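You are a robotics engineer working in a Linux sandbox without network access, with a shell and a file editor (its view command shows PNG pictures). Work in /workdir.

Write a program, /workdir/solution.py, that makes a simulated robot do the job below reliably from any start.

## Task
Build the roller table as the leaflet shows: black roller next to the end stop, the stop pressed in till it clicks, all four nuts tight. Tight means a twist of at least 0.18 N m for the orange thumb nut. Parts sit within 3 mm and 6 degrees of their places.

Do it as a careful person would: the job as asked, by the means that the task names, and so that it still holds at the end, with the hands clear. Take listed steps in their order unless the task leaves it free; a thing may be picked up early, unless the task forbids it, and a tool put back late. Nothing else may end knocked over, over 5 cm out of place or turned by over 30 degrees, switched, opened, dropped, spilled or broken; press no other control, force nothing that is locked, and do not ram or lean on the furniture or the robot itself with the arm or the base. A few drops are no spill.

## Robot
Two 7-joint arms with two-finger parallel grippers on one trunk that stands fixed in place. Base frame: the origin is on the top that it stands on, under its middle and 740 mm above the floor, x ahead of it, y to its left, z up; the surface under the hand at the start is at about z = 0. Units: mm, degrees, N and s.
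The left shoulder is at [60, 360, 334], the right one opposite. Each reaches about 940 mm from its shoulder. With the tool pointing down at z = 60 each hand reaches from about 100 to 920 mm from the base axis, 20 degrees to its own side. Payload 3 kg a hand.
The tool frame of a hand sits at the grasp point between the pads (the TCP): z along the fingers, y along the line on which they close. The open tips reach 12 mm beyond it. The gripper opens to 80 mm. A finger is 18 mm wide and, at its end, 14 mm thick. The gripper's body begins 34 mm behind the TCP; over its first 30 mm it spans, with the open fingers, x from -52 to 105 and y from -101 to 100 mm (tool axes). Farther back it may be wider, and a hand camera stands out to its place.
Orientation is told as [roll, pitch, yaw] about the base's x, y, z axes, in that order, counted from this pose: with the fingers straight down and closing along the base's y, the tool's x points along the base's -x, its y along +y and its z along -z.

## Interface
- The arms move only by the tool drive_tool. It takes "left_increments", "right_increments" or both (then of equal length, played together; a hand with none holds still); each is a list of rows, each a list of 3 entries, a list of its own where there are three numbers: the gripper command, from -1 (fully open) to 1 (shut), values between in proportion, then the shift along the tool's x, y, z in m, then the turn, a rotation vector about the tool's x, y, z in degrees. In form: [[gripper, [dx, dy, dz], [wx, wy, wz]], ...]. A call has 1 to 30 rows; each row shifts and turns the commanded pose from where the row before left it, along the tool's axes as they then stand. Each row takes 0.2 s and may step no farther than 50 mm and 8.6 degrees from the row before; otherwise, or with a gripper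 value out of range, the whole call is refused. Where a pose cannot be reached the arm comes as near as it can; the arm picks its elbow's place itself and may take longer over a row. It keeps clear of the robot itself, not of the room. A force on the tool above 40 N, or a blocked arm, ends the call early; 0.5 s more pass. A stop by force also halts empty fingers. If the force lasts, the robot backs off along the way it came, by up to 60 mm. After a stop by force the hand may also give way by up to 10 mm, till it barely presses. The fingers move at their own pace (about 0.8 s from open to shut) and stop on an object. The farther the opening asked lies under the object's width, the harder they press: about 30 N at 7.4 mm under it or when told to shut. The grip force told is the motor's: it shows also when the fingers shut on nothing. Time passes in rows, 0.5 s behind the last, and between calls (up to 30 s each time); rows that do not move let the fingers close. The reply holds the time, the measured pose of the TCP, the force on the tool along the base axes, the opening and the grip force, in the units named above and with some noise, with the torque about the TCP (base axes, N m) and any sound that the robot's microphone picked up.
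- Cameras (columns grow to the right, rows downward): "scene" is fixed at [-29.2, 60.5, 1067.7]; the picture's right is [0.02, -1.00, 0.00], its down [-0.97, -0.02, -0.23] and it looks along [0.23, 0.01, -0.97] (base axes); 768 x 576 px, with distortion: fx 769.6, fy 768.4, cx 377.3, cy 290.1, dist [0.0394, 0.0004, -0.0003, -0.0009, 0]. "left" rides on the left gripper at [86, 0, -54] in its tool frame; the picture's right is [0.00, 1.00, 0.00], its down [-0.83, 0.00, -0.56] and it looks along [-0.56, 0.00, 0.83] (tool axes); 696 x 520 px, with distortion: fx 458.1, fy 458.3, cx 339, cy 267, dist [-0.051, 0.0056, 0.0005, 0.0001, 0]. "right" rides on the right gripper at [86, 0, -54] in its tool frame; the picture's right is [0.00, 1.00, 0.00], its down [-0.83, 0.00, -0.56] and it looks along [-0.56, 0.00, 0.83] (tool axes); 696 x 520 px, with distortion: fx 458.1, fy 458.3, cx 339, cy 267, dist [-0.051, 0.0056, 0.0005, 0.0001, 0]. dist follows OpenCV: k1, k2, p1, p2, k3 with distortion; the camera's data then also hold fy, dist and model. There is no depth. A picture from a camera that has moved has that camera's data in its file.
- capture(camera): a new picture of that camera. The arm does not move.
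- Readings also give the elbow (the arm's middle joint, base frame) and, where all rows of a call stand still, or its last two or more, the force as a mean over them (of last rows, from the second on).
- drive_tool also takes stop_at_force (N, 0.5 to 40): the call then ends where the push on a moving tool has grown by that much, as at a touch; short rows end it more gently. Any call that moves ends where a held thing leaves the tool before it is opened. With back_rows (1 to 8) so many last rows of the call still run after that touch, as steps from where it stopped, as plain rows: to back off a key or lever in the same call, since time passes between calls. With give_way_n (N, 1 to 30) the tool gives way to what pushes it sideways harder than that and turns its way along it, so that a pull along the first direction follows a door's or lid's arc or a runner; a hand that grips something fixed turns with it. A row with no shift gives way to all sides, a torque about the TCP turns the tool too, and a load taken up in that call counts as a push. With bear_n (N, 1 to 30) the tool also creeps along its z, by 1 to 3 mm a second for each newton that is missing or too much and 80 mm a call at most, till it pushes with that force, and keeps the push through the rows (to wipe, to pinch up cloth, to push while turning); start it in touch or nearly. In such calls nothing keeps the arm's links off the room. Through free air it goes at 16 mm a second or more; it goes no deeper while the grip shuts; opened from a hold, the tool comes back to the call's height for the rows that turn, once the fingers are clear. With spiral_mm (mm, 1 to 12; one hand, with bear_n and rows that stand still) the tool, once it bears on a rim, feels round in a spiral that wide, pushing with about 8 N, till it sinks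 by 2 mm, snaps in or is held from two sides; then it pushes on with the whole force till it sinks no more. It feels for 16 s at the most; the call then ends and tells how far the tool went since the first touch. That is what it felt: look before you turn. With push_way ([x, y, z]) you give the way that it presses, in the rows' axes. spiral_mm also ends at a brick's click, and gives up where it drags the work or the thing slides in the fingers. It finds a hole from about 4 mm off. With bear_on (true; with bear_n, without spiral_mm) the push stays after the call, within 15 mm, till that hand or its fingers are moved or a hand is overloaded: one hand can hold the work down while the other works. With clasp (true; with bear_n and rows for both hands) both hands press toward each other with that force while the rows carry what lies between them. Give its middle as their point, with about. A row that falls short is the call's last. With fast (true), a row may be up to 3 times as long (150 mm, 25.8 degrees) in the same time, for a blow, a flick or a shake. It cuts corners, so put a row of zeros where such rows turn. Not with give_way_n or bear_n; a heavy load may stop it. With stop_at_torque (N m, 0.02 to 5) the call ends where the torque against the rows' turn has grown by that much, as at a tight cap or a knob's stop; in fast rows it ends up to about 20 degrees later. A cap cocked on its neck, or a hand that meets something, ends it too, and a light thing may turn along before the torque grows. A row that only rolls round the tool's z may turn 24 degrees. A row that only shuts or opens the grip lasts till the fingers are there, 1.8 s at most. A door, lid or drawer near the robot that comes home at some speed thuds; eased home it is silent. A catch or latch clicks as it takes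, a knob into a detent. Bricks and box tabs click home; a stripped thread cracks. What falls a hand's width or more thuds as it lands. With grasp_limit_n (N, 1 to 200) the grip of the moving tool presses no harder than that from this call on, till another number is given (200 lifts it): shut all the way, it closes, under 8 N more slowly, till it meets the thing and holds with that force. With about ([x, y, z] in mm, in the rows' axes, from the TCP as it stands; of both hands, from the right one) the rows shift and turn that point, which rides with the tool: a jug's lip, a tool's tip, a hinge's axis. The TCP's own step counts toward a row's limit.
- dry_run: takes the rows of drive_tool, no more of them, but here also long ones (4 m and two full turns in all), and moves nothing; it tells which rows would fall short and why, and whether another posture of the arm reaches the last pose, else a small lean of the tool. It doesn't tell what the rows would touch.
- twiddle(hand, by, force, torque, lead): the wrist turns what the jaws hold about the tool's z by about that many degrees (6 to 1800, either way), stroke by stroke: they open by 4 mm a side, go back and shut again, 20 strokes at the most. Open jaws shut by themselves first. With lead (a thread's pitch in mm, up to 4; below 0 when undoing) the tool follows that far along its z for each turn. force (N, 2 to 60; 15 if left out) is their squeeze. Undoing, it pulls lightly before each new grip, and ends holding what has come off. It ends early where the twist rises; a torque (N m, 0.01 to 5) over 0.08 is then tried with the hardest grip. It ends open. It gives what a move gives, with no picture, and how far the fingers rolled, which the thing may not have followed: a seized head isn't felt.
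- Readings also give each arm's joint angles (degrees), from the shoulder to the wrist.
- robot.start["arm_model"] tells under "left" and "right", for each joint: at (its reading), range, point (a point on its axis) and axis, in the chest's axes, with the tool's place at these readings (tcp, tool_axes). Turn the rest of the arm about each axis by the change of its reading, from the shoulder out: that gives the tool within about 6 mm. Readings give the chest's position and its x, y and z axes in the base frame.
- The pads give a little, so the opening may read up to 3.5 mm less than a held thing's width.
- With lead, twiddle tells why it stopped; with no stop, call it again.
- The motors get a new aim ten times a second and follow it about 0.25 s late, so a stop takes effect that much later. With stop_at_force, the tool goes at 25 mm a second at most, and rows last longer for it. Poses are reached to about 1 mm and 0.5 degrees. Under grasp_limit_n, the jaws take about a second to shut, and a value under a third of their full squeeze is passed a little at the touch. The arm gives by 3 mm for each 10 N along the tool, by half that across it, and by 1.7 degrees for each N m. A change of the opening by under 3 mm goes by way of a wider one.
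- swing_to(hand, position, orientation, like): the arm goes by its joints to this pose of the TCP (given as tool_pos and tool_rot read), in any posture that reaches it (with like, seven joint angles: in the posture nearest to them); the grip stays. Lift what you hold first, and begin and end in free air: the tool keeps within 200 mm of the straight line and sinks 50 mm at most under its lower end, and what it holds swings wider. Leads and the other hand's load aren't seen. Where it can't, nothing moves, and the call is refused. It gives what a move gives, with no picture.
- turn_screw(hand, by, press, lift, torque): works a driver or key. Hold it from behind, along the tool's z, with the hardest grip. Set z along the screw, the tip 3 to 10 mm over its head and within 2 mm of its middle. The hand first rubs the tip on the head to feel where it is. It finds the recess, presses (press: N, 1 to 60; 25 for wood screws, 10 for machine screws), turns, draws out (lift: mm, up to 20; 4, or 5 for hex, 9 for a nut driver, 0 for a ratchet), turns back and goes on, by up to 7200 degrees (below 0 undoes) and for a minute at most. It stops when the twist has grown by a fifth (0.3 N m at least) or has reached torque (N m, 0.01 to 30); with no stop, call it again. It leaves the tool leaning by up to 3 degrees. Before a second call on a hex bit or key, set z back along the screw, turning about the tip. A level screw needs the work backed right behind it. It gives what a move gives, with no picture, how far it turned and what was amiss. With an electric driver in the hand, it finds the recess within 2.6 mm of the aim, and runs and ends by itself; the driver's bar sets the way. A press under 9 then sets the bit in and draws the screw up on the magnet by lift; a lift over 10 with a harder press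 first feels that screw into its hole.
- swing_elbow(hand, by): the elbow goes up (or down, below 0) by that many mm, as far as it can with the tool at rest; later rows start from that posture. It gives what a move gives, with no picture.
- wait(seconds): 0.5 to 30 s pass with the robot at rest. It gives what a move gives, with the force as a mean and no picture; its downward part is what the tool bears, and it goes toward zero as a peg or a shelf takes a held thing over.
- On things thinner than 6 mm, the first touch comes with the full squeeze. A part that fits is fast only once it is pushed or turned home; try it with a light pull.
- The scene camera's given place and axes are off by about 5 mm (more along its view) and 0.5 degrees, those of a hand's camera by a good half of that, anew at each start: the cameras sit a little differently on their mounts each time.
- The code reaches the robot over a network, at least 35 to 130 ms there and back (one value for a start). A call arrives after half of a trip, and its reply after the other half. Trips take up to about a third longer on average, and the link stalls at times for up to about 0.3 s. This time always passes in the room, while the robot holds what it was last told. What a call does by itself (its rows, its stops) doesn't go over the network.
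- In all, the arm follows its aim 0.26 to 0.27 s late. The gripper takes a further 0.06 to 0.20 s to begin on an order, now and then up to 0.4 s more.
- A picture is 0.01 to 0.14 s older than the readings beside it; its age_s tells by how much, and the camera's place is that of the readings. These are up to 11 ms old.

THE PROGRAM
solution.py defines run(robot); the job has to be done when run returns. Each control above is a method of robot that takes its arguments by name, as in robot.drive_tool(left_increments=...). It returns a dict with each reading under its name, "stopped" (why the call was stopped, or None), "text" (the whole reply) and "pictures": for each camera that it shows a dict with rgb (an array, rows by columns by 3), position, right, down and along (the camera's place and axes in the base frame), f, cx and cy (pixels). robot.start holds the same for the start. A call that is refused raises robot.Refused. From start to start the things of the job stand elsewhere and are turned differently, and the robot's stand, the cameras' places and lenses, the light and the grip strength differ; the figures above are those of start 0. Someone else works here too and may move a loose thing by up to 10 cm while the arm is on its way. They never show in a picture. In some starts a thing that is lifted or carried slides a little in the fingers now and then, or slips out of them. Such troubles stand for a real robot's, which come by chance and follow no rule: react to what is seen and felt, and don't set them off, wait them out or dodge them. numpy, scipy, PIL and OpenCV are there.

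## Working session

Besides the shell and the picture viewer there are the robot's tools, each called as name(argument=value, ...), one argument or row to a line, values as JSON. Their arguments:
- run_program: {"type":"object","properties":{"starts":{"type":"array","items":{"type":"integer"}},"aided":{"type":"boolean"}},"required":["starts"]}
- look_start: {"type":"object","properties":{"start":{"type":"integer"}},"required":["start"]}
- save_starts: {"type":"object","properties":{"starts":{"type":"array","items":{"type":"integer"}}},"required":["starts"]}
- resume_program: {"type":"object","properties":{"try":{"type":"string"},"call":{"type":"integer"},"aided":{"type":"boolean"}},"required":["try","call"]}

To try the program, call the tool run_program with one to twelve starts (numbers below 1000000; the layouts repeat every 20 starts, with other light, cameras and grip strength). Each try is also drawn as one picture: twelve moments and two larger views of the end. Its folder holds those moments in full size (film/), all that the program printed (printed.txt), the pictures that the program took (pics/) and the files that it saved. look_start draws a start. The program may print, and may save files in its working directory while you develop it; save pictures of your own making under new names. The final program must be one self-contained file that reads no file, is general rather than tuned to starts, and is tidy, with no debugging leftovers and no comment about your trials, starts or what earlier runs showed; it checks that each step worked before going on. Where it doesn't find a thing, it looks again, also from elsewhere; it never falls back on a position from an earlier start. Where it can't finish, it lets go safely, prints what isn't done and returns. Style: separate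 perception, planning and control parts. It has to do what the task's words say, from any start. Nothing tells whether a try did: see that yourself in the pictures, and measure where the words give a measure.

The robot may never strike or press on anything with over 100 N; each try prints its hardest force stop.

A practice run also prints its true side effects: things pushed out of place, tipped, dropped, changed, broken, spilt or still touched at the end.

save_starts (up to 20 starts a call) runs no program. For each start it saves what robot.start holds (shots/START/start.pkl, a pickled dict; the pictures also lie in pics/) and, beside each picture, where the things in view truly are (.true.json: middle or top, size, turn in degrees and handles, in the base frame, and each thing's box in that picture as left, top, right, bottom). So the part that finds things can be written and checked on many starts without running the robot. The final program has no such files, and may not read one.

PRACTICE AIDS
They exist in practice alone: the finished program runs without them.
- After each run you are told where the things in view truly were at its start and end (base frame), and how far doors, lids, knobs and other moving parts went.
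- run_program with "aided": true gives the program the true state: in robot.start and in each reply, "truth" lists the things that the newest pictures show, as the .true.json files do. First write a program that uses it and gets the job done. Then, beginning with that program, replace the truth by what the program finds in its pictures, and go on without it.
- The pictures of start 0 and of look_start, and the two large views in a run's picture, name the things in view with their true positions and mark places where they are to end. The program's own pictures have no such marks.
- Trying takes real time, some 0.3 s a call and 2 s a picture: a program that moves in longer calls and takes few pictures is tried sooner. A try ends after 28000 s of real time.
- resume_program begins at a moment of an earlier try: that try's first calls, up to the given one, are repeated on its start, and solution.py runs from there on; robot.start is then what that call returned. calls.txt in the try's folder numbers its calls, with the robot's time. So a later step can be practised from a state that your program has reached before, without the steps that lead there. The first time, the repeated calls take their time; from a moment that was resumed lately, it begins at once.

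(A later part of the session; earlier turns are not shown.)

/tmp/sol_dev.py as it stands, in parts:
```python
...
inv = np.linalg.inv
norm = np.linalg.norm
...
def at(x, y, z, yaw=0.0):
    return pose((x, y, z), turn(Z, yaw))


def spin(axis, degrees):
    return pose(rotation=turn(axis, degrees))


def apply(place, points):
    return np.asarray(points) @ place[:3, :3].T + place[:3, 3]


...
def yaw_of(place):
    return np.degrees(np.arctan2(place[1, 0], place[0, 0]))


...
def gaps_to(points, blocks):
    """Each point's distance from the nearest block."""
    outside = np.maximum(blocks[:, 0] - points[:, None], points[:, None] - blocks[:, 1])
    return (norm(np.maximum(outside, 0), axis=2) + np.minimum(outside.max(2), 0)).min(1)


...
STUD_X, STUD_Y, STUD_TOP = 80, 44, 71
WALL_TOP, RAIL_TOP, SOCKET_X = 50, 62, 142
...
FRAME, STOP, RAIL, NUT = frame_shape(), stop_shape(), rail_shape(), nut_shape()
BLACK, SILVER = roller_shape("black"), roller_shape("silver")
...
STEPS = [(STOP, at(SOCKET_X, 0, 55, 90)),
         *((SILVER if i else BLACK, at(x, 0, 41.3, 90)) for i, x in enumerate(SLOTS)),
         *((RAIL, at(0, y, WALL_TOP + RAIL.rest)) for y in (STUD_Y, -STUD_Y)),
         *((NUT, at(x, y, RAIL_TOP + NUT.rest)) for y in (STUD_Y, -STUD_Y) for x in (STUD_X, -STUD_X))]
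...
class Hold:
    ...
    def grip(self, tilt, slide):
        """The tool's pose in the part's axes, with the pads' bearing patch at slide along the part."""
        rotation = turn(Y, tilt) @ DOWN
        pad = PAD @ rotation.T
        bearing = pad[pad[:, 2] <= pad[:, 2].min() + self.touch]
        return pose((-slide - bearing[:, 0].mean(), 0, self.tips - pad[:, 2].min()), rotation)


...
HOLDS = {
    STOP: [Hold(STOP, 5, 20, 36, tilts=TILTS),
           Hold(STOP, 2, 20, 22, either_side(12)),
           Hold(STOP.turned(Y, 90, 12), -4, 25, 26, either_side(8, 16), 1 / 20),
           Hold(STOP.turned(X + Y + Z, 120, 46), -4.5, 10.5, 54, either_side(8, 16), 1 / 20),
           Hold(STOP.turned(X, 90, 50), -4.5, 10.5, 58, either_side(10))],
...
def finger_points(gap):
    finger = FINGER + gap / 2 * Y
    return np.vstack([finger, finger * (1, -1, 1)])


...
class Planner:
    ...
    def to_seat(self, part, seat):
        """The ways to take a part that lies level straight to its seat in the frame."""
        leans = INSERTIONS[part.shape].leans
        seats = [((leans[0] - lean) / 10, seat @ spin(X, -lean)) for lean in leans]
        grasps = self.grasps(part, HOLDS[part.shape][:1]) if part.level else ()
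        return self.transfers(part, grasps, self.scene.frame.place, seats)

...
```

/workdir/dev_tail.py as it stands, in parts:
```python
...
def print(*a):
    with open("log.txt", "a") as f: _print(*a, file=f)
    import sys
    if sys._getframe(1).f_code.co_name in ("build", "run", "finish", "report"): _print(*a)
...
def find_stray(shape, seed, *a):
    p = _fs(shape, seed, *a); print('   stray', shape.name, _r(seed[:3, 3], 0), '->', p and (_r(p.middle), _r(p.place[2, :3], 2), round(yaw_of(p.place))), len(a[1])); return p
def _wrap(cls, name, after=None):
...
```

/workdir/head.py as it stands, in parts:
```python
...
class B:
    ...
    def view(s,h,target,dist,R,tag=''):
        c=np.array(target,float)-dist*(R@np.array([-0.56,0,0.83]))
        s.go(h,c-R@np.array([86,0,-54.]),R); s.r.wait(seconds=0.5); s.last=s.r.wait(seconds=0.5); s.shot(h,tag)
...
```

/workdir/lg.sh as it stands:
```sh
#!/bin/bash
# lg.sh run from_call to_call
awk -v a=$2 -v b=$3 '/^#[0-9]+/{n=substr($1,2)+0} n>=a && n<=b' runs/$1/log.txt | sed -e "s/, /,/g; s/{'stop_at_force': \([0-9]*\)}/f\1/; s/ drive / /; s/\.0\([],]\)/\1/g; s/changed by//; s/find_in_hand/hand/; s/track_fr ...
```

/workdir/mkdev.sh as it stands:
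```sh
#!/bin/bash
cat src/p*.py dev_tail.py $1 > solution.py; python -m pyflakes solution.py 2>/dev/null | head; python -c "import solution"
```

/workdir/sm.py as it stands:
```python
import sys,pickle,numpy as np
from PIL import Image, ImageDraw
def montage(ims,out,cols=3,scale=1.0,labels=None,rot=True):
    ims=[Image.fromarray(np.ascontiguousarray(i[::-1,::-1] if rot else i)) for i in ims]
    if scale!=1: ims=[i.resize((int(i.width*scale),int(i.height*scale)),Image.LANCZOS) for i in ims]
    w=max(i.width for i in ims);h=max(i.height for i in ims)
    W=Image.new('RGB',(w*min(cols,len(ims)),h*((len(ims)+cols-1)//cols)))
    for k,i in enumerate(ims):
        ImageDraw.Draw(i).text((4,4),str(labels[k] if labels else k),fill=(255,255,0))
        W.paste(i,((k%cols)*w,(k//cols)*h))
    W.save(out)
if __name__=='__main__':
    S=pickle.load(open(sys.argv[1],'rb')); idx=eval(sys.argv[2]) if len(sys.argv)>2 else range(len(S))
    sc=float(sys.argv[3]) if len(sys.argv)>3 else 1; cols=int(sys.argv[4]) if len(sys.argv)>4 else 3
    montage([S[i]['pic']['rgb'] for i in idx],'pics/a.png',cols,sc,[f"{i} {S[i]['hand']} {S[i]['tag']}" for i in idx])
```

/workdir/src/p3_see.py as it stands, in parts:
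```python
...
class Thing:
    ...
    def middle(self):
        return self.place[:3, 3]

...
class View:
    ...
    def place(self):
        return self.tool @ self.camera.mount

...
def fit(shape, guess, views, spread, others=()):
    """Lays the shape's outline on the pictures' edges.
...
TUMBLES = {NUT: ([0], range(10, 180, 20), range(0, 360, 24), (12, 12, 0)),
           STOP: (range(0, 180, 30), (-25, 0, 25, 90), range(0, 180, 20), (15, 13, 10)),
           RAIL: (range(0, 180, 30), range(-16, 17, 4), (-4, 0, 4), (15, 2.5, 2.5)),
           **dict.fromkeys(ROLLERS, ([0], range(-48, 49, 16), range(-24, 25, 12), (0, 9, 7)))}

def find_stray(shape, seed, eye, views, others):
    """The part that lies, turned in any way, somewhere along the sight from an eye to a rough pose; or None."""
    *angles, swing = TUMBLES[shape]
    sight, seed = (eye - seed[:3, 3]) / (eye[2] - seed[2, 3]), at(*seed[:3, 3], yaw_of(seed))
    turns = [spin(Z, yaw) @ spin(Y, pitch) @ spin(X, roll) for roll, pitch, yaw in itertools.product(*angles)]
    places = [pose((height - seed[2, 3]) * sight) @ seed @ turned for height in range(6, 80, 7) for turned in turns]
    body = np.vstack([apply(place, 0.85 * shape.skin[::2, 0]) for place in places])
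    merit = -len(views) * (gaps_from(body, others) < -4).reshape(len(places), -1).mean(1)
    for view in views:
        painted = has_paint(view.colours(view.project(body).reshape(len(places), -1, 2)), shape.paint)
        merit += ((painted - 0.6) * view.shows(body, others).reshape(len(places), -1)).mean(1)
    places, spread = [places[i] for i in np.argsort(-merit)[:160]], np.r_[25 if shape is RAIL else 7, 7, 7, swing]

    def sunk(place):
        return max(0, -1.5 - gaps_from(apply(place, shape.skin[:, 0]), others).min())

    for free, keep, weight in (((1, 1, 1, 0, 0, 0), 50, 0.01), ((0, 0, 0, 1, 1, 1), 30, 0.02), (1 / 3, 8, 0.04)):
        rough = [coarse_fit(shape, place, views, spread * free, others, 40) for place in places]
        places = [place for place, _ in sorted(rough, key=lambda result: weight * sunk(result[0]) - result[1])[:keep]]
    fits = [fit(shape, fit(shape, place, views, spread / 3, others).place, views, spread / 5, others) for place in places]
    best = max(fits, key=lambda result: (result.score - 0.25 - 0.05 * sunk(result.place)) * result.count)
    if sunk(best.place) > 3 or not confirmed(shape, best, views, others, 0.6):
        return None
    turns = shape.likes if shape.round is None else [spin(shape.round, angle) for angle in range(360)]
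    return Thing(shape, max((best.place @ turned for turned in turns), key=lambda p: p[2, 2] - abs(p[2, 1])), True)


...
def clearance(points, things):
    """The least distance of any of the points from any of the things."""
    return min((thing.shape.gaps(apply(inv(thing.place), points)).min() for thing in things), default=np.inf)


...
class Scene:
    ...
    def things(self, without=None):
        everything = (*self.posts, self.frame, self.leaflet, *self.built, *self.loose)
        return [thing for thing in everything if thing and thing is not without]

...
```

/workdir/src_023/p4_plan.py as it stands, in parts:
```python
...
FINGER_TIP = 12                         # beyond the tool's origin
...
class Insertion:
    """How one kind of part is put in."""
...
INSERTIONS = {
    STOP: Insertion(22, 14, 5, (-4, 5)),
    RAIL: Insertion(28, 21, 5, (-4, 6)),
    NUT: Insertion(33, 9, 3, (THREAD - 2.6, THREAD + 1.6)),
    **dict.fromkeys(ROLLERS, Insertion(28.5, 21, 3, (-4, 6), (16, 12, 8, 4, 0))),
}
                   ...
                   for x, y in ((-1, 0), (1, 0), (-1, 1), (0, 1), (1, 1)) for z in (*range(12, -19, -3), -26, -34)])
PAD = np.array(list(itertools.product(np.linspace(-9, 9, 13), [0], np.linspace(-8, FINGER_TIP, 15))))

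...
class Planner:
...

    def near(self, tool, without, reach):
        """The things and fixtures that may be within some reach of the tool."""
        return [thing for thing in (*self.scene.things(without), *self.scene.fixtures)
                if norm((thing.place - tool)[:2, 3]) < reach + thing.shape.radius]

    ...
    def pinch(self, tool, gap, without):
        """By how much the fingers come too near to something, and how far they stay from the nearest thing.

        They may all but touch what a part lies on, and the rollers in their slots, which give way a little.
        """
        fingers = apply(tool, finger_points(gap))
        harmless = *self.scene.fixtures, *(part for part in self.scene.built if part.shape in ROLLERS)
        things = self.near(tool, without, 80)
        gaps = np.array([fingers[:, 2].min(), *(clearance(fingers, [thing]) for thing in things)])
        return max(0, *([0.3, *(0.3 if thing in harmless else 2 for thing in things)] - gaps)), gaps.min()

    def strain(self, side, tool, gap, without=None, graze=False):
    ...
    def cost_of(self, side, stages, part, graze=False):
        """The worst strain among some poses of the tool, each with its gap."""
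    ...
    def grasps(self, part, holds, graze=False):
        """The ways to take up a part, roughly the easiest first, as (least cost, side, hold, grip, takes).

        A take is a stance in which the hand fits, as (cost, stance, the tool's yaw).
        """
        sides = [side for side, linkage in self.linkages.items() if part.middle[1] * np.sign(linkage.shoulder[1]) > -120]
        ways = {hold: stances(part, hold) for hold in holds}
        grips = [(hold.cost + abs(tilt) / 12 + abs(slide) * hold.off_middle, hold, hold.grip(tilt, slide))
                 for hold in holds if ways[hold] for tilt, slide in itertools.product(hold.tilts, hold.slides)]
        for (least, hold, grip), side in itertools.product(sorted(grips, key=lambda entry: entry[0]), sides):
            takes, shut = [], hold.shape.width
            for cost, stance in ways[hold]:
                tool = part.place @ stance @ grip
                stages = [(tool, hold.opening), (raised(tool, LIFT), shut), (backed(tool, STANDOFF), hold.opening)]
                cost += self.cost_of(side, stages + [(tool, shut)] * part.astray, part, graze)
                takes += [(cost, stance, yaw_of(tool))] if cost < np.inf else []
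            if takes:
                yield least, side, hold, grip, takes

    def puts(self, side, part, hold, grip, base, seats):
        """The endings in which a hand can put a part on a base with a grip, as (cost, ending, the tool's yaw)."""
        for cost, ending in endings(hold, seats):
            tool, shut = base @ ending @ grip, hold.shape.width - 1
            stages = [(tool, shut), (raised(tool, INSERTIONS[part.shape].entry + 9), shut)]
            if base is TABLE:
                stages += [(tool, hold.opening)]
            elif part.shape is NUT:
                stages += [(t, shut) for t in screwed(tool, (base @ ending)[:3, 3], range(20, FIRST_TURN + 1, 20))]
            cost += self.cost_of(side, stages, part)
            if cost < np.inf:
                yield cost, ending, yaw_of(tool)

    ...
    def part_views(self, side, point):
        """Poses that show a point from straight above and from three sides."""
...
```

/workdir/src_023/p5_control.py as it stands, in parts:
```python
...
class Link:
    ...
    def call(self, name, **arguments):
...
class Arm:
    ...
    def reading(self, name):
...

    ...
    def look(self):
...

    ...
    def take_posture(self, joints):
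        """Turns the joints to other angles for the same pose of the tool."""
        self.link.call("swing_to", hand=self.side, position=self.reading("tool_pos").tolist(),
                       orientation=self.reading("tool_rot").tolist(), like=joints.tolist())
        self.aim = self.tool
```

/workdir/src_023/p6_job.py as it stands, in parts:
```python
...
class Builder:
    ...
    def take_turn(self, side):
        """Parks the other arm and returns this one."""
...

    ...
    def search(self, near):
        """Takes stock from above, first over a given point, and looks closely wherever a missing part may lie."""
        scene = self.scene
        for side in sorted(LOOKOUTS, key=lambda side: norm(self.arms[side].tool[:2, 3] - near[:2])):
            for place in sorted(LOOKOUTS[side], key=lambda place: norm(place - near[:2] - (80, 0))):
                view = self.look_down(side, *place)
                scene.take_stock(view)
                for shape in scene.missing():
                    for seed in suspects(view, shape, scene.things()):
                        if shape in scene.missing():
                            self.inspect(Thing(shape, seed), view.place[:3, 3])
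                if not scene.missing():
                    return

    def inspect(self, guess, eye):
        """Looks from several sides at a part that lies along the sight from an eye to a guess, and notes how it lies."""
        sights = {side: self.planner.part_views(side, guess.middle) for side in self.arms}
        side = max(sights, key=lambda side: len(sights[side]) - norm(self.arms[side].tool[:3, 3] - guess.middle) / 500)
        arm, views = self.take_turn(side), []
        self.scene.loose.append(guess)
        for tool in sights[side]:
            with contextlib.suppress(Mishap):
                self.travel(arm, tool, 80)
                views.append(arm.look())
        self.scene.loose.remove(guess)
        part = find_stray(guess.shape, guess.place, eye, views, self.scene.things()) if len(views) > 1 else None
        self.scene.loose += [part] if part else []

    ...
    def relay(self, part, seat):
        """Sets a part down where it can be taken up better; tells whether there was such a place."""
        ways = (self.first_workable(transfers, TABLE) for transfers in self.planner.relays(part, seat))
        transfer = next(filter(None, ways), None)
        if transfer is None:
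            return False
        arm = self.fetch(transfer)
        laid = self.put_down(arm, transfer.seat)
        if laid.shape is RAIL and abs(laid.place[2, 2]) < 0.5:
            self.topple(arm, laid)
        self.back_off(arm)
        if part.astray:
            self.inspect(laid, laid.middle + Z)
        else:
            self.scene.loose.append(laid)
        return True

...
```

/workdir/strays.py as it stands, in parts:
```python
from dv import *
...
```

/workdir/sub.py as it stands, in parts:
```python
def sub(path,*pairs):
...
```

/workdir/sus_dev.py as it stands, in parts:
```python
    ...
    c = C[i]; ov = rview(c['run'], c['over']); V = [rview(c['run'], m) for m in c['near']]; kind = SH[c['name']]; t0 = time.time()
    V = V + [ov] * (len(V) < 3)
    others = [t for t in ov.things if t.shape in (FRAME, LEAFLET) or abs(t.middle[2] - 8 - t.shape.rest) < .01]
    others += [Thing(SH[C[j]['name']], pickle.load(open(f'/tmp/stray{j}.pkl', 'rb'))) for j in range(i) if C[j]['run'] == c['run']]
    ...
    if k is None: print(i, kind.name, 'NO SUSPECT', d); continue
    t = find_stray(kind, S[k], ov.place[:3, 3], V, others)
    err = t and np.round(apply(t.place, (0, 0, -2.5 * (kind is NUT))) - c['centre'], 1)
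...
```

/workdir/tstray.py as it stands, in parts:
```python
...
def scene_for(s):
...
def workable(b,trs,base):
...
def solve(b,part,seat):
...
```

```bash
cd /workdir && for r in runs/020_start* runs/023_start*; do echo -n "$r: "; awk '/^== (build_in|press_in|tighten)/{c=substr($2,1,1) "." substr($3,1,3)} /heard/{match($0,/heard: [a-z, ]*/); printf "%s:%s ", c, substr($0,RSTART+7,RLENGTH-7)}' $r/log.txt; echo; done; ./lg.sh 020_start8 55 92 250 | cut -c1-260
```

```text
runs/020_start10: b.end:snap 
runs/020_start11: b.end:snap 
runs/020_start12: b.end:snap 
runs/020_start13: b.end:snap 
runs/020_start6: b.end:snap 
runs/020_start7: b.end:snap 
runs/020_start8: b.end:snap b.bla:pop p.end:snap p.end:pop p.end:snap 
runs/020_start9: b.end:snap 
runs/023_start14: b.end:snap b.bla:pop p.end:snap b.sil:thud, thud 
runs/023_start15: b.end:snap b.bla:thud b.bla:pop p.end:snap b.rai:thud 
#55 113.5 r23 f5 [266.9,8.3,72.4] [-0.3,38.1,-14.2] F [-0.3,0.1,-0.7] T -0.01 gap 11.6 q [22,138,33] row 20: touch ['heard: snap']
   height -2.02
#56 115.2 r5 {'bear_n': 6} [266.9,8.3,72.4] [-0.2,38.1,-14.1] F [-1.1,1.8,6.7] T 0.0 gap 11.6 q [22,138,32]  
#57 116.6 r1  [266.9,8.3,72.3] [-0.2,38.1,-14.2] F [-0.4,-0.8,-0.9] T 0.01 gap 22.4 q [22,139,32]  
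#58 118.8 r8  [282.9,2.5,106.6] [-0.2,38.1,-14.2] F [-0.4,-0.2,-0.2] T 0.02 gap 22.4 q [21,138,34]  
#59 119.8 r2  [284,4.7,108.3] [-0.2,38.1,-14.1] F [0.2,-0.3,0.5] T 0.0 gap 22.4 q [21,138,34]  
#60 look
   fit frame [0.11,0.02,0,0,-0,0.1] 0.86 211
   fit check_seat end stop [-0.12,-0.11,0,0,-0,-0] 1.0 42
== build_in black
#61 dry every row is in reach
   plan (0,'right',5.9,[230,-136,21],[0.8,0,8.9],[0,10,0],[100,0,41],12) 76
#62 125.8 r10  [240.5,-136,79.1] [0.1,10.2,0] F [-0.2,0.4,0.4] T -0.02 gap 42.4 q [24,170,27]  
#63 look
   fit refit black [-0.67,-0.69,-0,0,0,-0.01] 0.83 154
#64 129.3 r14 f6 [231.1,-136.2,30] [0.1,10.2,0] F [0,-0.1,-0.2] T 0.0 gap 42.4 q [24,169,26]  
#65 130.5 r1  [231.1,-136.2,30.1] [0.1,10.2,0] F [0,0.1,0.5] T 0.02 gap 23.8 q [24,169,26]  
#66 131.9 r4  [230.7,-136.2,40.8] [0.1,10.1,0] F [-0.3,0.5,-0.4] T 0.01 gap 23.8 q [25,170,26]  
== insert
#67 135.2 r13  [276.6,51.2,80.3] [-12.2,10.1,-15.9] F [0.3,0.3,-0.6] T 0.0 gap 23.8 q [26,134,77]  
#68 look
   fit hand black [0.29,-0.07,-0.51,0,-1.68,-0.15] 0.6 86
   fit frame [-0.01,0.04,0,-0,-0,-0] 0.84 143
#69 137.0 r3  [276.5,51.7,75.8] [-11.9,11.4,-16.1] F [0.3,0.1,-1.2] T -0.01 gap 23.8 q [26,134,76]  
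#70 138.0 r2  [276.7,51.6,74.1] [-12,11.4,-16.1] F [-0.3,0.2,-0.3] T 0.02 gap 23.8 q [26,133,76]  
#71 143.5 r29 f3 [276.5,51,51] [-12.6,11.7,-16.2] F [-0.1,1,0.4] T 0.01 gap 23.8 q [25,132,77] row 25: touch 
   height 0.66
#72 144.7 r1  [276.5,50,51] [-12.6,11.7,-16.2] F [0.9,0,-0.2] T -0.01 gap 28.6 q [25,133,77]  ['heard: pop']
#73 146.9 r8  [283,57.6,91] [-12.6,11.7,-16.2] F [0.4,0.1,-0.6] T -0.01 gap 28.6 q [27,132,76]  
#74 look
   fit frame [0.13,0.12,0,-0,-0,-0.03] 0.9 172
   fit check_seat black [-0.99,-0.36,-0,0,0,0] 0.92 96
== press_in end stop
#75 149.5 r9  [265.4,7.9,114.5] [0.4,29.9,-14] F [-0.6,0.1,0.5] T 0.04 gap 35.8 q [36,144,41]  
#76 151.3 swing r0  [265.4,8.1,115] [0.6,30,-14] F [0.4,0.9,0.4] T 0.0 gap 35.8 q [2,143,35]  
#77 152.3 r2  [265.7,8.8,114.6] [0,29.9,-13.8] F [-0.3,0.2,0] T 0.03 gap 35.8 q [2,142,36]  
#78 look
   fit frame [0.06,0.01,0,0,-0,0.03] 0.92 182
   fit check_seat end stop [-0.35,0.02,-0,0,0,-0] 0.98 60
#79 153.7 r1  [265.7,8.8,114.5] [0,29.9,-13.8] F [0.4,0.1,0.3] T -0.03 gap 0.0 q [2,142,36]  
#80 154.9 r3  [266.6,8.7,102.4] [0,29.9,-13.9] F [-0.8,0,0.9] T 0.03 gap 0.0 q [2,142,35]  
#81 157.5 r18 f5 [266,7.5,95.2] [0,29.9,-13.8] F [0,0.4,0.7] T -0.04 gap 0.0 q [3,142,34] row 10: touch ['heard: snap']
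#82 159.1 r5 {'bear_n': 6} [266.8,7.7,94.9] [0,30,-13.8] F [-1.1,-0.8,3.4] T 0.02 gap 0.0 q [3,142,34]  ['heard: pop']
#83 160.7 r5  [266.7,6.9,124.4] [0,29.9,-13.9] F [0.6,0.3,0] T 0.04 gap 0.0 q [2,143,37]  
== press_in end stop
#84 162.2 r4  [265.4,8.1,114.7] [0,29.9,-13.8] F [0.3,-0.3,-0.6] T -0.02 gap 36.1 q [3,142,36]  
#85 look
   fit frame [-0.14,-0.11,0,0,-0,0.01] 0.89 182
   fit check_seat end stop [0.06,-0.03,-0,0,0,-0] 0.98 60
#86 163.5 r1  [265.4,8.1,114.7] [0,29.9,-13.8] F [0,0.4,-0.4] T -0.04 gap 0.1 q [3,142,36]  
#87 164.7 r3  [266.8,8.4,101] [0,29.9,-13.9] F [0.3,0.9,-0.8] T 0.0 gap 0.1 q [3,142,34]  
#88 167.8 r19 f5 [265.5,8.3,95.1] [-0.1,30.2,-14.1] F [0.9,-1,1.3] T -0.01 gap 0.1 q [3,142,34] row 13: touch ['heard: snap']
#89 169.5 r5 {'bear_n': 6} [265.5,8.4,95.1] [-0.1,30.1,-14.1] F [0,-1.9,5.4] T 0.0 gap 0.1 q [3,142,34]  
#90 171.1 r5  [265.9,8.6,122.9] [-0.1,30.2,-14.1] F [0,-0.4,-0.7] T 0.03 gap 0.1 q [3,142,37]  
== build_in silver
#91 dry every row is in reach
   plan (0,'right',5.9,[230,-76,21],[18.2,0,9.4],[0,15,0],[60,0,41],8) 159
#92 183.1 r30  [198,-75.4,91.7] [0.1,15.1,-179.9] F [-0.3,-0.8,0.3] T 0.0 gap 41.7 q [10,168,-61]  
```

```bash
cd /workdir && cat > v.py <<'E'
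from dv import *
fr=Thing(FRAME,np.eye(4)); st=Thing(STOP,STEPS[0][1]); seat=STEPS[1][1]; h=HOLDS[BLACK][0]
for lean in (0,4,8,12,16,20,24):
    o=[]
    for tilt,slide in ((0,0),(10,0),(10,-17),(25,0),(40,0)):
        tool=seat@spin(X,-lean)@h.grip(tilt,slide)
        o.append('%5.1f/%5.1f(fr %4.1f)'%(clearance(apply(tool,finger_points(24)),[st]),clearance(apply(tool,finger_points(28.5)),[st]),clearance(apply(tool,finger_points(28.5)),[fr])))
    print(lean,*o)
E
python v.py; python sm2.py 020_start{6,7,8,9,10,11,12,13} | grep black | cut -c1-100
```

```text
0  -1.5/ -3.8(fr  3.0)  -1.5/ -3.8(fr  3.0)  -1.5/ -1.9(fr  3.0)  -1.5/ -3.8(fr  3.0)  -1.5/ -3.8(fr  3.0)
4   0.9/ -1.3(fr  2.8)   0.9/ -1.4(fr  2.8)   1.0/ -0.2(fr  2.8)   0.6/ -1.3(fr  2.8)   0.7/ -1.5(fr  2.8)
8   3.5/  1.4(fr  2.7)   3.4/  1.2(fr  2.7)   3.9/  2.1(fr  2.7)   2.9/  0.7(fr  2.7)   3.1/  0.9(fr  2.7)
12   6.8/  5.0(fr  2.7)   6.3/  4.5(fr  2.7)   7.4/  5.5(fr  2.7)   5.4/  3.2(fr  2.7)   5.6/  3.4(fr  2.7)
16   9.8/  7.6(fr  3.4)   9.6/  7.5(fr  3.4)  10.1/  8.0(fr  3.4)   8.1/  6.0(fr  3.4)   7.6/  5.5(fr  3.4)
20  10.2/  8.1(fr  5.0)  10.2/  8.1(fr  5.0)  10.5/  8.4(fr  5.0)  10.2/  8.1(fr  5.0)   9.6/  7.5(fr  5.0)
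24  10.6/  8.6(fr  6.9)  10.6/  8.6(fr  6.9)  10.8/  8.8(fr  4.4)  10.6/  8.6(fr  6.9)  10.6/  8.6(fr  3.8)
50 black R t10 x1 l12 hand(0.5,0.1,-0.9,-2|0.66) h15.2 h0.1
44 black R t10 x1 l12 hand(0.2,-0.0,-0.4,-1|0.69) h0.9
60 black R t10 x1 l12 hand(0.3,-0.1,-0.5,-2|0.6) h0.7
56 black R t10 x1 l12 hand(0.5,-0.3,-1.2,-2|0.54) h0.3
48 black R t10 x1 l12 hand(-0.2,0.0,0.0,0|0.61) h3.0
56 black R t10 x1 l12 hand(0.6,-0.3,-0.6,-1|0.63) h18.1 h11.7 h-1.0
50 black R t-10 x-1 l12 hand(-0.6,0.0,-0.0,0|0.57) h13.1 h0.1
58 black R t-10 x-1 l12 !66 black roller slipped out of fingers
71 black R t0 x17 l12 !75 black roller is no longer where it was
82 black R t0 x17 l12 !86 black roller is no longer where it was
93 black R t0 x17 l12 !97 black roller is no longer where it was
104 black R t0 x17 l12 !108 black roller is no longer where it was
117 black !117 no black roller can be reached !117 no black roller can be reached !118 black roller,
```

```bash
cd /workdir && cat tall.py tplan.py && python - <<'E'
from sub import *
# perception: level strays
sub('src/p3_see.py',
("""    return Thing(shape, max((best.place @ turned for turned in turns), key=lambda p: p[2, 2] - abs(p[2, 1])), True)
""","""    place = max((best.place @ turned for turned in turns), key=lambda place: place[2, 2] - abs(place[2, 1]))
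    level = fit(shape, at(*place[:3, 3], yaw_of(place)), views, (1, 1, 1, 0, 0, 0.5), others)
    return Thing(shape, level.place if place[2, 2] > 0.98 and level.score > best.score - 0.03 else place, True)
"""),
('''def find_stray(shape, seed, eye, views, others):
    """The part that lies, turned in any way, somewhere along the sight from an eye to a rough pose; or None."""
    *angles, swing = TUMBLES[shape]
''','''def find_stray(shape, seed, views, others):
    """The part that lies, turned in any way, along the first view's sight to a rough pose; or None.

    The first view helps to measure it only where there are too few others.
    """
    *angles, swing = TUMBLES[shape]
    eye, views = views[0].place[:3, 3], views[len(views) > 3:]
'''))
sub('src/p4_plan.py',
('''PAD = np.array(''','''FINGER_END = np.array([[(-9, 0, -34), (9, 14.3, FINGER_TIP)]])
STUDS = np.array(list(itertools.product((-STUD_X, STUD_X), (-STUD_Y, STUD_Y), range(STUD_TOP - 3, WALL_TOP, -4))))
PAD = np.array('''),
('''        return max(0, *([0.3, *(0.3 if thing in harmless else 2 for thing in things)] - gaps)), gaps.min()
''','''        return max(0, *([0.3, 2, *(0.3 if thing in harmless else 2 for thing in things)] - gaps)), gaps.min()
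'''),
('''        gaps = np.array([fingers[:, 2].min(), *(clearance(fingers, [thing]) for thing in things)])
''','''        studs = apply(inv(tool) @ self.scene.frame.place, STUDS)
        studs[:, 1] = np.abs(studs[:, 1]) - gap / 2
        gaps = np.array([fingers[:, 2].min(), gaps_to(studs, FINGER_END).min() - 3,
                         *(clearance(fingers, [thing]) for thing in things)])
'''),
('''        sides = [side for side, linkage in self.linkages.items() if part.middle[1] * np.sign(linkage.shoulder[1]) > -120]
        ways =''','''        ways ='''),
('''sorted(grips, key=lambda entry: entry[0]), sides):''','''sorted(grips, key=lambda entry: entry[0]), self.sides(part)):'''),
('''    def near(self, tool, without, reach):''','''    def sides(self, part):
        """The arms that can get at a part without crossing far over to the other side."""
        return [side for side, linkage in self.linkages.items() if part.middle[1] * np.sign(linkage.shoulder[1]) > -120]

    def near(self, tool, without, reach):'''),
('''            cost += self.cost_of(side, stages, part)
            if cost < np.inf:
                yield cost, ending, yaw_of(tool)''','''            elif part.shape is BLACK:       # a knock from the opening fingers would unlatch the end stop
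                fingers = apply(tool, finger_points(INSERTIONS[BLACK].release))
                cost += 1.5 * max(0, 7.5 - clearance(fingers, self.scene.built))
            cost += self.cost_of(side, stages, part)
            if cost < np.inf:
                yield cost, ending, yaw_of(tool)'''),
("Insertion(28.5, 21, 3, (-4, 6), (16, 12, 8, 4, 0))","Insertion(28, 21, 3, (-4, 6), (16, 14, 12, 8, 4, 0))"))
sub('src/p5_control.py',
('''        """Turns the joints to other angles for the same pose of the tool."""
        self.link.call("swing_to", hand=self.side, position=self.reading("tool_pos").tolist(),
                       orientation=self.reading("tool_rot").tolist(), like=joints.tolist())
''','''        """Turns the joints to other angles for the same pose of the tool, unless the robot refuses."""
        with contextlib.suppress(Mishap):
            self.link.call("swing_to", hand=self.side, position=self.reading("tool_pos").tolist(),
                           orientation=self.reading("tool_rot").tolist(), like=joints.tolist())
'''))
sub('src/p6_job.py',
("self.inspect(Thing(shape, seed), view.place[:3, 3])","self.inspect(Thing(shape, seed), view)"),
('''    def inspect(self, guess, eye):
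        """Looks from several sides at a part that lies along the sight from an eye to a guess, and notes how it lies."""
        sights = {side: self.planner.part_views(side, guess.middle) for side in self.arms}''',
'''    def inspect(self, guess, view):
        """Looks from several sides at a part that a view seems to show, and notes how it lies."""
        sights = {side: self.planner.part_views(side, guess.middle) for side in self.planner.sides(guess)}'''),
("arm, views = self.take_turn(side), []","arm, views = self.take_turn(side), [view]"),
("find_stray(guess.shape, guess.place, eye, views, self.scene.things())","find_stray(guess.shape, guess.place, views, self.scene.things())"),
("self.inspect(laid, laid.middle + Z)","self.inspect(laid, arm.look())"))
sub('dev_tail.py',("len(a[1])); return p","len(a[0])); return p"))
sub('sus_dev.py',("find_stray(kind, S[k], ov.place[:3, 3], V, others)","find_stray(kind, S[k], [ov]+V, others)"),("    V = V + [ov] * (len(V) < 3)\n",""))
E
(python tall.py 0 2 4 6 8 10 12 14 16 18 > /tmp/s0 & python tall.py 1 3 5 7 9 11 13 15 17 19 > /tmp/s1; wait); cut -c1-260 /tmp/s0 /tmp/s1 | head -60
```

```text
"""offline: plan the whole job on the true layouts"""
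from tstray import *
for s in map(int,sys.argv[1:]):
    b=scene_for(s); sc,pl=b.scene,b.planner; out=[]; t0=time.time()
    for S in sc.seats:
        parts=sorted(sc.parts(S.shape),key=lambda p:norm(p.middle-(sc.frame.place@S.place)[:3,3]))
        tr=next(filter(None,(workable(b,pl.to_seat(p,S.place),sc.frame.place) for p in parts)),None); n=0
        for p in parts if not tr else ():
            o,tr=solve(b,p,S); n=len(o)-1
            if tr: break
        out.append(S.shape.name[:3]+'~'*n+(f"{tr.side[0].upper()}{tr.cost:.1f}" if tr else 'FAIL'))
        sc.loose.remove(tr.part if tr else parts[0]); S.part=Thing(S.shape,sc.frame.place@S.place)
    print(s,round(time.time()-t0),' '.join(out),flush=True)
"""offline: plan the whole job on the true layouts with a robot that does as told"""
from dv import *
import json,time,sol_dev
NM={'silver roller':SILVER,'black brake roller':BLACK,'purple guide rail':RAIL,'orange thumb nut':NUT,'pink end stop':STOP}
def layout(s,b):
    T={}
    for f in glob.glob(f'shots/{s}/pics/*.true.json'):
        for t in json.load(open(f))['things']: T[(t['name'],tuple(t['centre']))]=t
    sc=b.scene
    for t in T.values():
        c=t['centre']; n=t['name']
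        if n=='roller table frame': sc.frame=Thing(FRAME,at(c[0],c[1],0,t['yaw'])@pose(-13.5*X))
        elif n=='leaflet': lf=t
        elif n in NM:
            sh=NM[n]; sc.loose.append(Thing(sh,at(c[0],c[1],8+sh.rest,t['yaw']+(0 if sh in(RAIL,NUT) else 90))))
    sc.leaflet=Thing(LEAFLET,at(*lf['centre'][:2],0,lf['yaw'])@pose(-96.5*Y))
    R=sorted(sc.parts(SILVER),key=lambda p:p.middle[1])
    while len(sc.parts(SILVER))<5:
        p=Thing(SILVER,pose(R[-1].middle-R[-2].middle)@R[-1].place); sc.loose.append(p); R.append(p)
    if len(sc.parts(NUT))<4: sc.loose.append(Thing(NUT,at(205,-286,18)))
    return lf
if __name__=='__main__':
  for s in map(int,sys.argv[1:]):
    class R: start=pickle.load(open(f'shots/{s}/start.pkl','rb'))
    b=Builder(R); lf=layout(s,b); sc=b.scene; pl=b.planner; out=[]; t0=time.time()
    cur={h:lookout(*PARKS[h]) for h in PARKS}
    def workable(trs,base):
        for k,tr in enumerate(trs[:12]):
            part,side=tr.part,tr.side; h=HANDLING[part.shape]; grasp,home=part.place@spin(Z,tr.heading)@tr.grip,base@tr.seat@tr.grip
            room=[max(g[0] for g in pl.turning_grips((base@tr.seat)[:3,3]))] if part.shape is NUT and tr.seat[2,3]>50 else None
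            load=np.vstack([PALM,finger_points(part.shape.width),apply(inv(grasp),part_points(part))])
            there=pl.route(side,cur[side],backed(grasp,STANDOFF),np.vstack([PALM,finger_points(h.opening)]))
            back=pl.route(side,raised(grasp,LIFT),raised(home,h.entry+9),load,part)
            if there and back:
                cur[side]=backed(home,40)
                g=Rotation.from_matrix(tr.grip[:3,:3]@DOWN).as_euler('xyz',degrees=True); sl=tr.grip[0,3]-grip_pose(h,g[1],0)[0,3]
                out.append(f"{part.shape.name[:3]}{side[0].upper()} {tr.cost:.1f} t{g[1]:.0f}"+(f" x{sl:.0f}" if abs(sl)>1 else '')+(f" l{np.degrees(np.arccos(min(1,tr.seat[2,2]))):.0f}" if part.shape.width==25 else '')+(f" {sum(room)}" if room else '')+(f" #{k}" if k else ''))
                return tr
    for S in sc.seats:
        shape,seat=S.shape,S.place
        tr=None
        for rnd in range(2):
            parts=sorted(sc.parts(shape),key=lambda p:norm(p.middle-(sc.frame.place@seat)[:3,3]))
            for part in parts:
                tr=workable(pl.transfers(part,sc.frame.place,seat,True),sc.frame.place)
                if tr: break
            if tr: break
            r=None
            for part in parts:
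                for spot in pl.relay_spots(part,seat):
                    r=workable(pl.transfers(part,np.eye(4),spot,False),np.eye(4))
                    if r: part.place=r.seat; out[-1]='~'+out[-1]; break
                if r: break
        if not tr: out.append('FAIL '+shape.name); S.part=Thing(shape,sc.frame.place@seat); continue
        sc.take_away(tr.part); S.part=Thing(shape,sc.frame.place@seat)
    print(s,round(time.time()-t0),'|'.join(out),flush=True)
0 31 endR2.5 blaR4.1 silL0.2 silL8.9 silL8.0 silL5.5 silL2.1 raiL1.7 raiR0.9 nut~R1.0 nut~R1.0 nut~R1.0 nut~R1.0
2 32 endR2.6 blaR4.1 silR3.6 silL9.9 silL9.0 silL7.6 silL5.7 raiL2.1 raiR1.0 nut~R1.0 nut~R1.0 nut~R1.0 nut~R1.0
4 34 endR2.1 blaR3.3 silL11.8 silL9.6 silL8.4 silL4.8 silL2.8 raiL1.7 raiR0.9 nut~R1.0 nut~R1.0 nut~R1.0 nut~R1.0
6 38 endR2.5 blaR4.1 silL0.0 silL6.6 silL6.4 silL3.7 silL1.6 raiL7.5 raiR0.9 nut~R0.9 nut~R3.2 nut~R0.9 nut~R0.9
8 40 endR2.6 blaR4.2 silR4.1 silL9.0 silL8.7 silL6.3 silL1.9 raiR1.0 raiL3.5 nut~R0.9 nut~L0.3 nut~R0.9 nut~R0.9
10 34 endR2.5 blaR4.1 silR6.0 silL13.5 silL8.9 silL5.9 silL3.8 raiL2.2 raiR0.9 nut~R0.9 nut~R0.9 nut~R0.9 nut~R0.9
12 34 endR2.5 blaR4.1 silL0.4 silL7.8 silL8.1 silL6.6 silL3.8 raiL2.2 raiR1.0 nut~R1.0 nut~R1.0 nut~R1.0 nut~R1.0
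14 30 endR2.5 blaR4.1 silL0.4 silL8.9 silL6.8 silL9.9 silL3.7 raiL1.9 raiR0.9 nut~R1.0 nut~R1.0 nut~R1.0 nut~R1.0
16 31 endR2.6 blaR4.1 silR2.1 silL9.3 silL9.1 silL6.6 silL1.8 raiR1.0 raiL3.4 nut~R1.0 nut~R1.0 nut~R1.0 nut~R1.0
18 33 endR2.3 blaR3.8 silL3.2 silL8.2 silL6.8 silL4.5 silL3.0 raiL1.4 raiR0.9 nut~R0.9 nut~R0.9 nut~R0.9 nut~R0.9
1 33 endR2.5 blaR4.1 silL1.6 silL7.7 silL6.3 silL4.1 silL2.6 raiL1.2 raiR0.9 nut~R0.9 nut~R0.9 nut~R0.9 nut~R0.9
3 33 endR2.5 blaR4.1 silR3.6 silL9.5 silL8.7 silL7.4 silL4.9 raiL2.1 raiR1.0 nut~R1.0 nut~R1.0 nut~R1.0 nut~R1.0
5 39 endR2.1 blaR3.5 silL3.5 silL9.4 silL7.1 silL5.7 silL4.5 raiL1.6 raiR0.9 nut~R1.0 nut~R0.8 nut~R1.0 nut~R0.8
7 40 endR2.6 blaR4.1 silL8.2 silL10.1 silL9.6 silL7.3 silL2.7 raiL2.2 raiR1.0 nut~R1.0 nut~R1.0 nut~R1.0 nut~R1.0
9 35 endR2.6 blaR4.1 silL0.3 silL6.8 silL5.9 silL5.9 silL5.0 raiL1.4 raiR3.0 nut~R0.9 nut~R0.9 nut~R0.9 nut~R0.9
11 35 endR2.6 blaR4.2 silL1.3 silL7.9 silL7.4 silL4.6 silL1.4 raiR1.0 raiL2.4 nut~R1.0 nut~R1.0 nut~R1.0 nut~R1.0
13 33 endR2.5 blaR4.0 silL0.2 silL9.5 silL8.5 silL5.9 silL2.6 raiL1.8 raiR0.9 nut~R0.9 nut~R0.9 nut~R0.9 nut~R0.9
15 32 endR2.5 blaR4.1 silR4.1 silL10.2 silL7.3 silL6.0 silL4.5 raiL1.7 raiR0.9 nut~R0.9 nut~R0.9 nut~R0.9 nut~R0.9
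17 25 endR2.6 blaR4.2 silR5.2 silL8.7 silL7.8 silL4.8 silL2.2 raiL1.5 raiR1.0 nut~R1.0 nut~R1.0 nutFAIL nut~R1.0
19 30 endR2.6 blaR4.1 silL0.5 silL10.1 silL7.0 silL4.5 silL4.0 raiL1.6 raiR1.0 nut~R1.0 nut~R1.0 nut~R1.0 nut~R1.0
```

```bash
cd /workdir && cat > v.py <<'E'
from tstray import *
b=scene_for(17); sc,pl=b.scene,b.planner
print([ (p.shape.name[:3],np.round(p.middle).tolist()) for p in sc.parts(NUT)], sc.frame.middle, yaw_of(sc.frame.place))
for S in sc.seats:
    parts=sorted(sc.parts(S.shape),key=lambda p:norm(p.middle-(sc.frame.place@S.place)[:3,3]))
    tr=next(filter(None,(workable(b,pl.to_seat(p,S.place),sc.frame.place) for p in parts)),None); o=''
    for p in parts if not tr else ():
        o,tr=solve(b,p,S)
        if S.shape is NUT: print('   ',np.round(p.middle),o)
        if tr: break
    print(S.shape.name,np.round((sc.frame.place@S.place)[:3,3]),tr and tr.text, tr and round(np.degrees(np.arccos(min(1,tr.seat[2,2])))))
    sc.loose.remove(tr.part if tr else parts[0]); S.part=Thing(S.shape,sc.frame.place@S.place)
E
python v.py
```

```text
[('nut', [205.0, -231.0, 18.0]), ('nut', [205.0, -286.0, 18.0]), ('nut', [261.0, -231.0, 18.0]), ('nut', [205.0, -286.0, 18.0])] [275.11 146.33   0.  ] -99.0
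end stop [253.   6.  55.] r h0 c2.6 [0, 30, 0]>[0, 30]@[254, 6] 0
black roller [259.  48.  41.] r h0 c4.2 [0, -10, 180]>[16, -10]@[251, 51] 16
silver roller [266.  87.  41.] r h0 c5.2 [0, 15, 180]>[4, 15]@[243, 91] 4
silver roller [272. 127.  41.] l h0 c8.7 [0, 25, -1]>[0, 25]@[274, 126] 0
silver roller [278. 166.  41.] l h0 c7.8 [0, 25, -1]>[0, 25]@[297, 163] 0
silver roller [284. 206.  41.] l h0 c4.8 [0, 15, -1]>[-17, 14]@[286, 208] 16
silver roller [291. 245.  41.] l h0 c2.2 [0, 20, -1]>[-17, 19]@[293, 248] 16
rail [319. 139.  56.] l h0 c1.5 [0, 15, 89]>[0, 15]@[318, 137] 0
rail [232. 153.  56.] r h0 c1.0 [0, 10, 90]>[0, 10]@[231, 150] 0
    [ 329. -176.   18.] ['r h1 c3.9 [0, 25, 0]>[0, 25]@[331, -176]', 'DIRECT r h0 c1.0 [0, 0, -150]>[0, 0]@[306, 60]']
nut [306.  60.  72.] r h0 c1.0 [0, 0, -150]>[0, 0]@[306, 60] 0
    [ 329. -176.   18.] ['r h1 c5.2 [0, 35, 30]>[0, 35]@[331, -175]', 'DIRECT r h0 c1.0 [0, 0, -150]>[0, 0]@[331, 218]']
nut [331. 218.  72.] r h0 c1.0 [0, 0, -150]>[0, 0]@[331, 218] 0
    [ 205. -286.   18.] ['FAIL']
    [ 205. -286.   18.] ['FAIL']
nut [219.  74.  72.] None None
    [ 329. -176.   18.] ['r h1 c6.7 [0, 40, 30]>[0, 40]@[331, -175]', 'DIRECT r h0 c1.0 [0, 0, -150]>[0, 0]@[244, 232]']
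nut [244. 232.  72.] r h0 c1.0 [0, 0, -150]>[0, 0]@[244, 232] 0
```

```bash
cd /workdir && ./mkdev.sh
```

```text
(no output)
```

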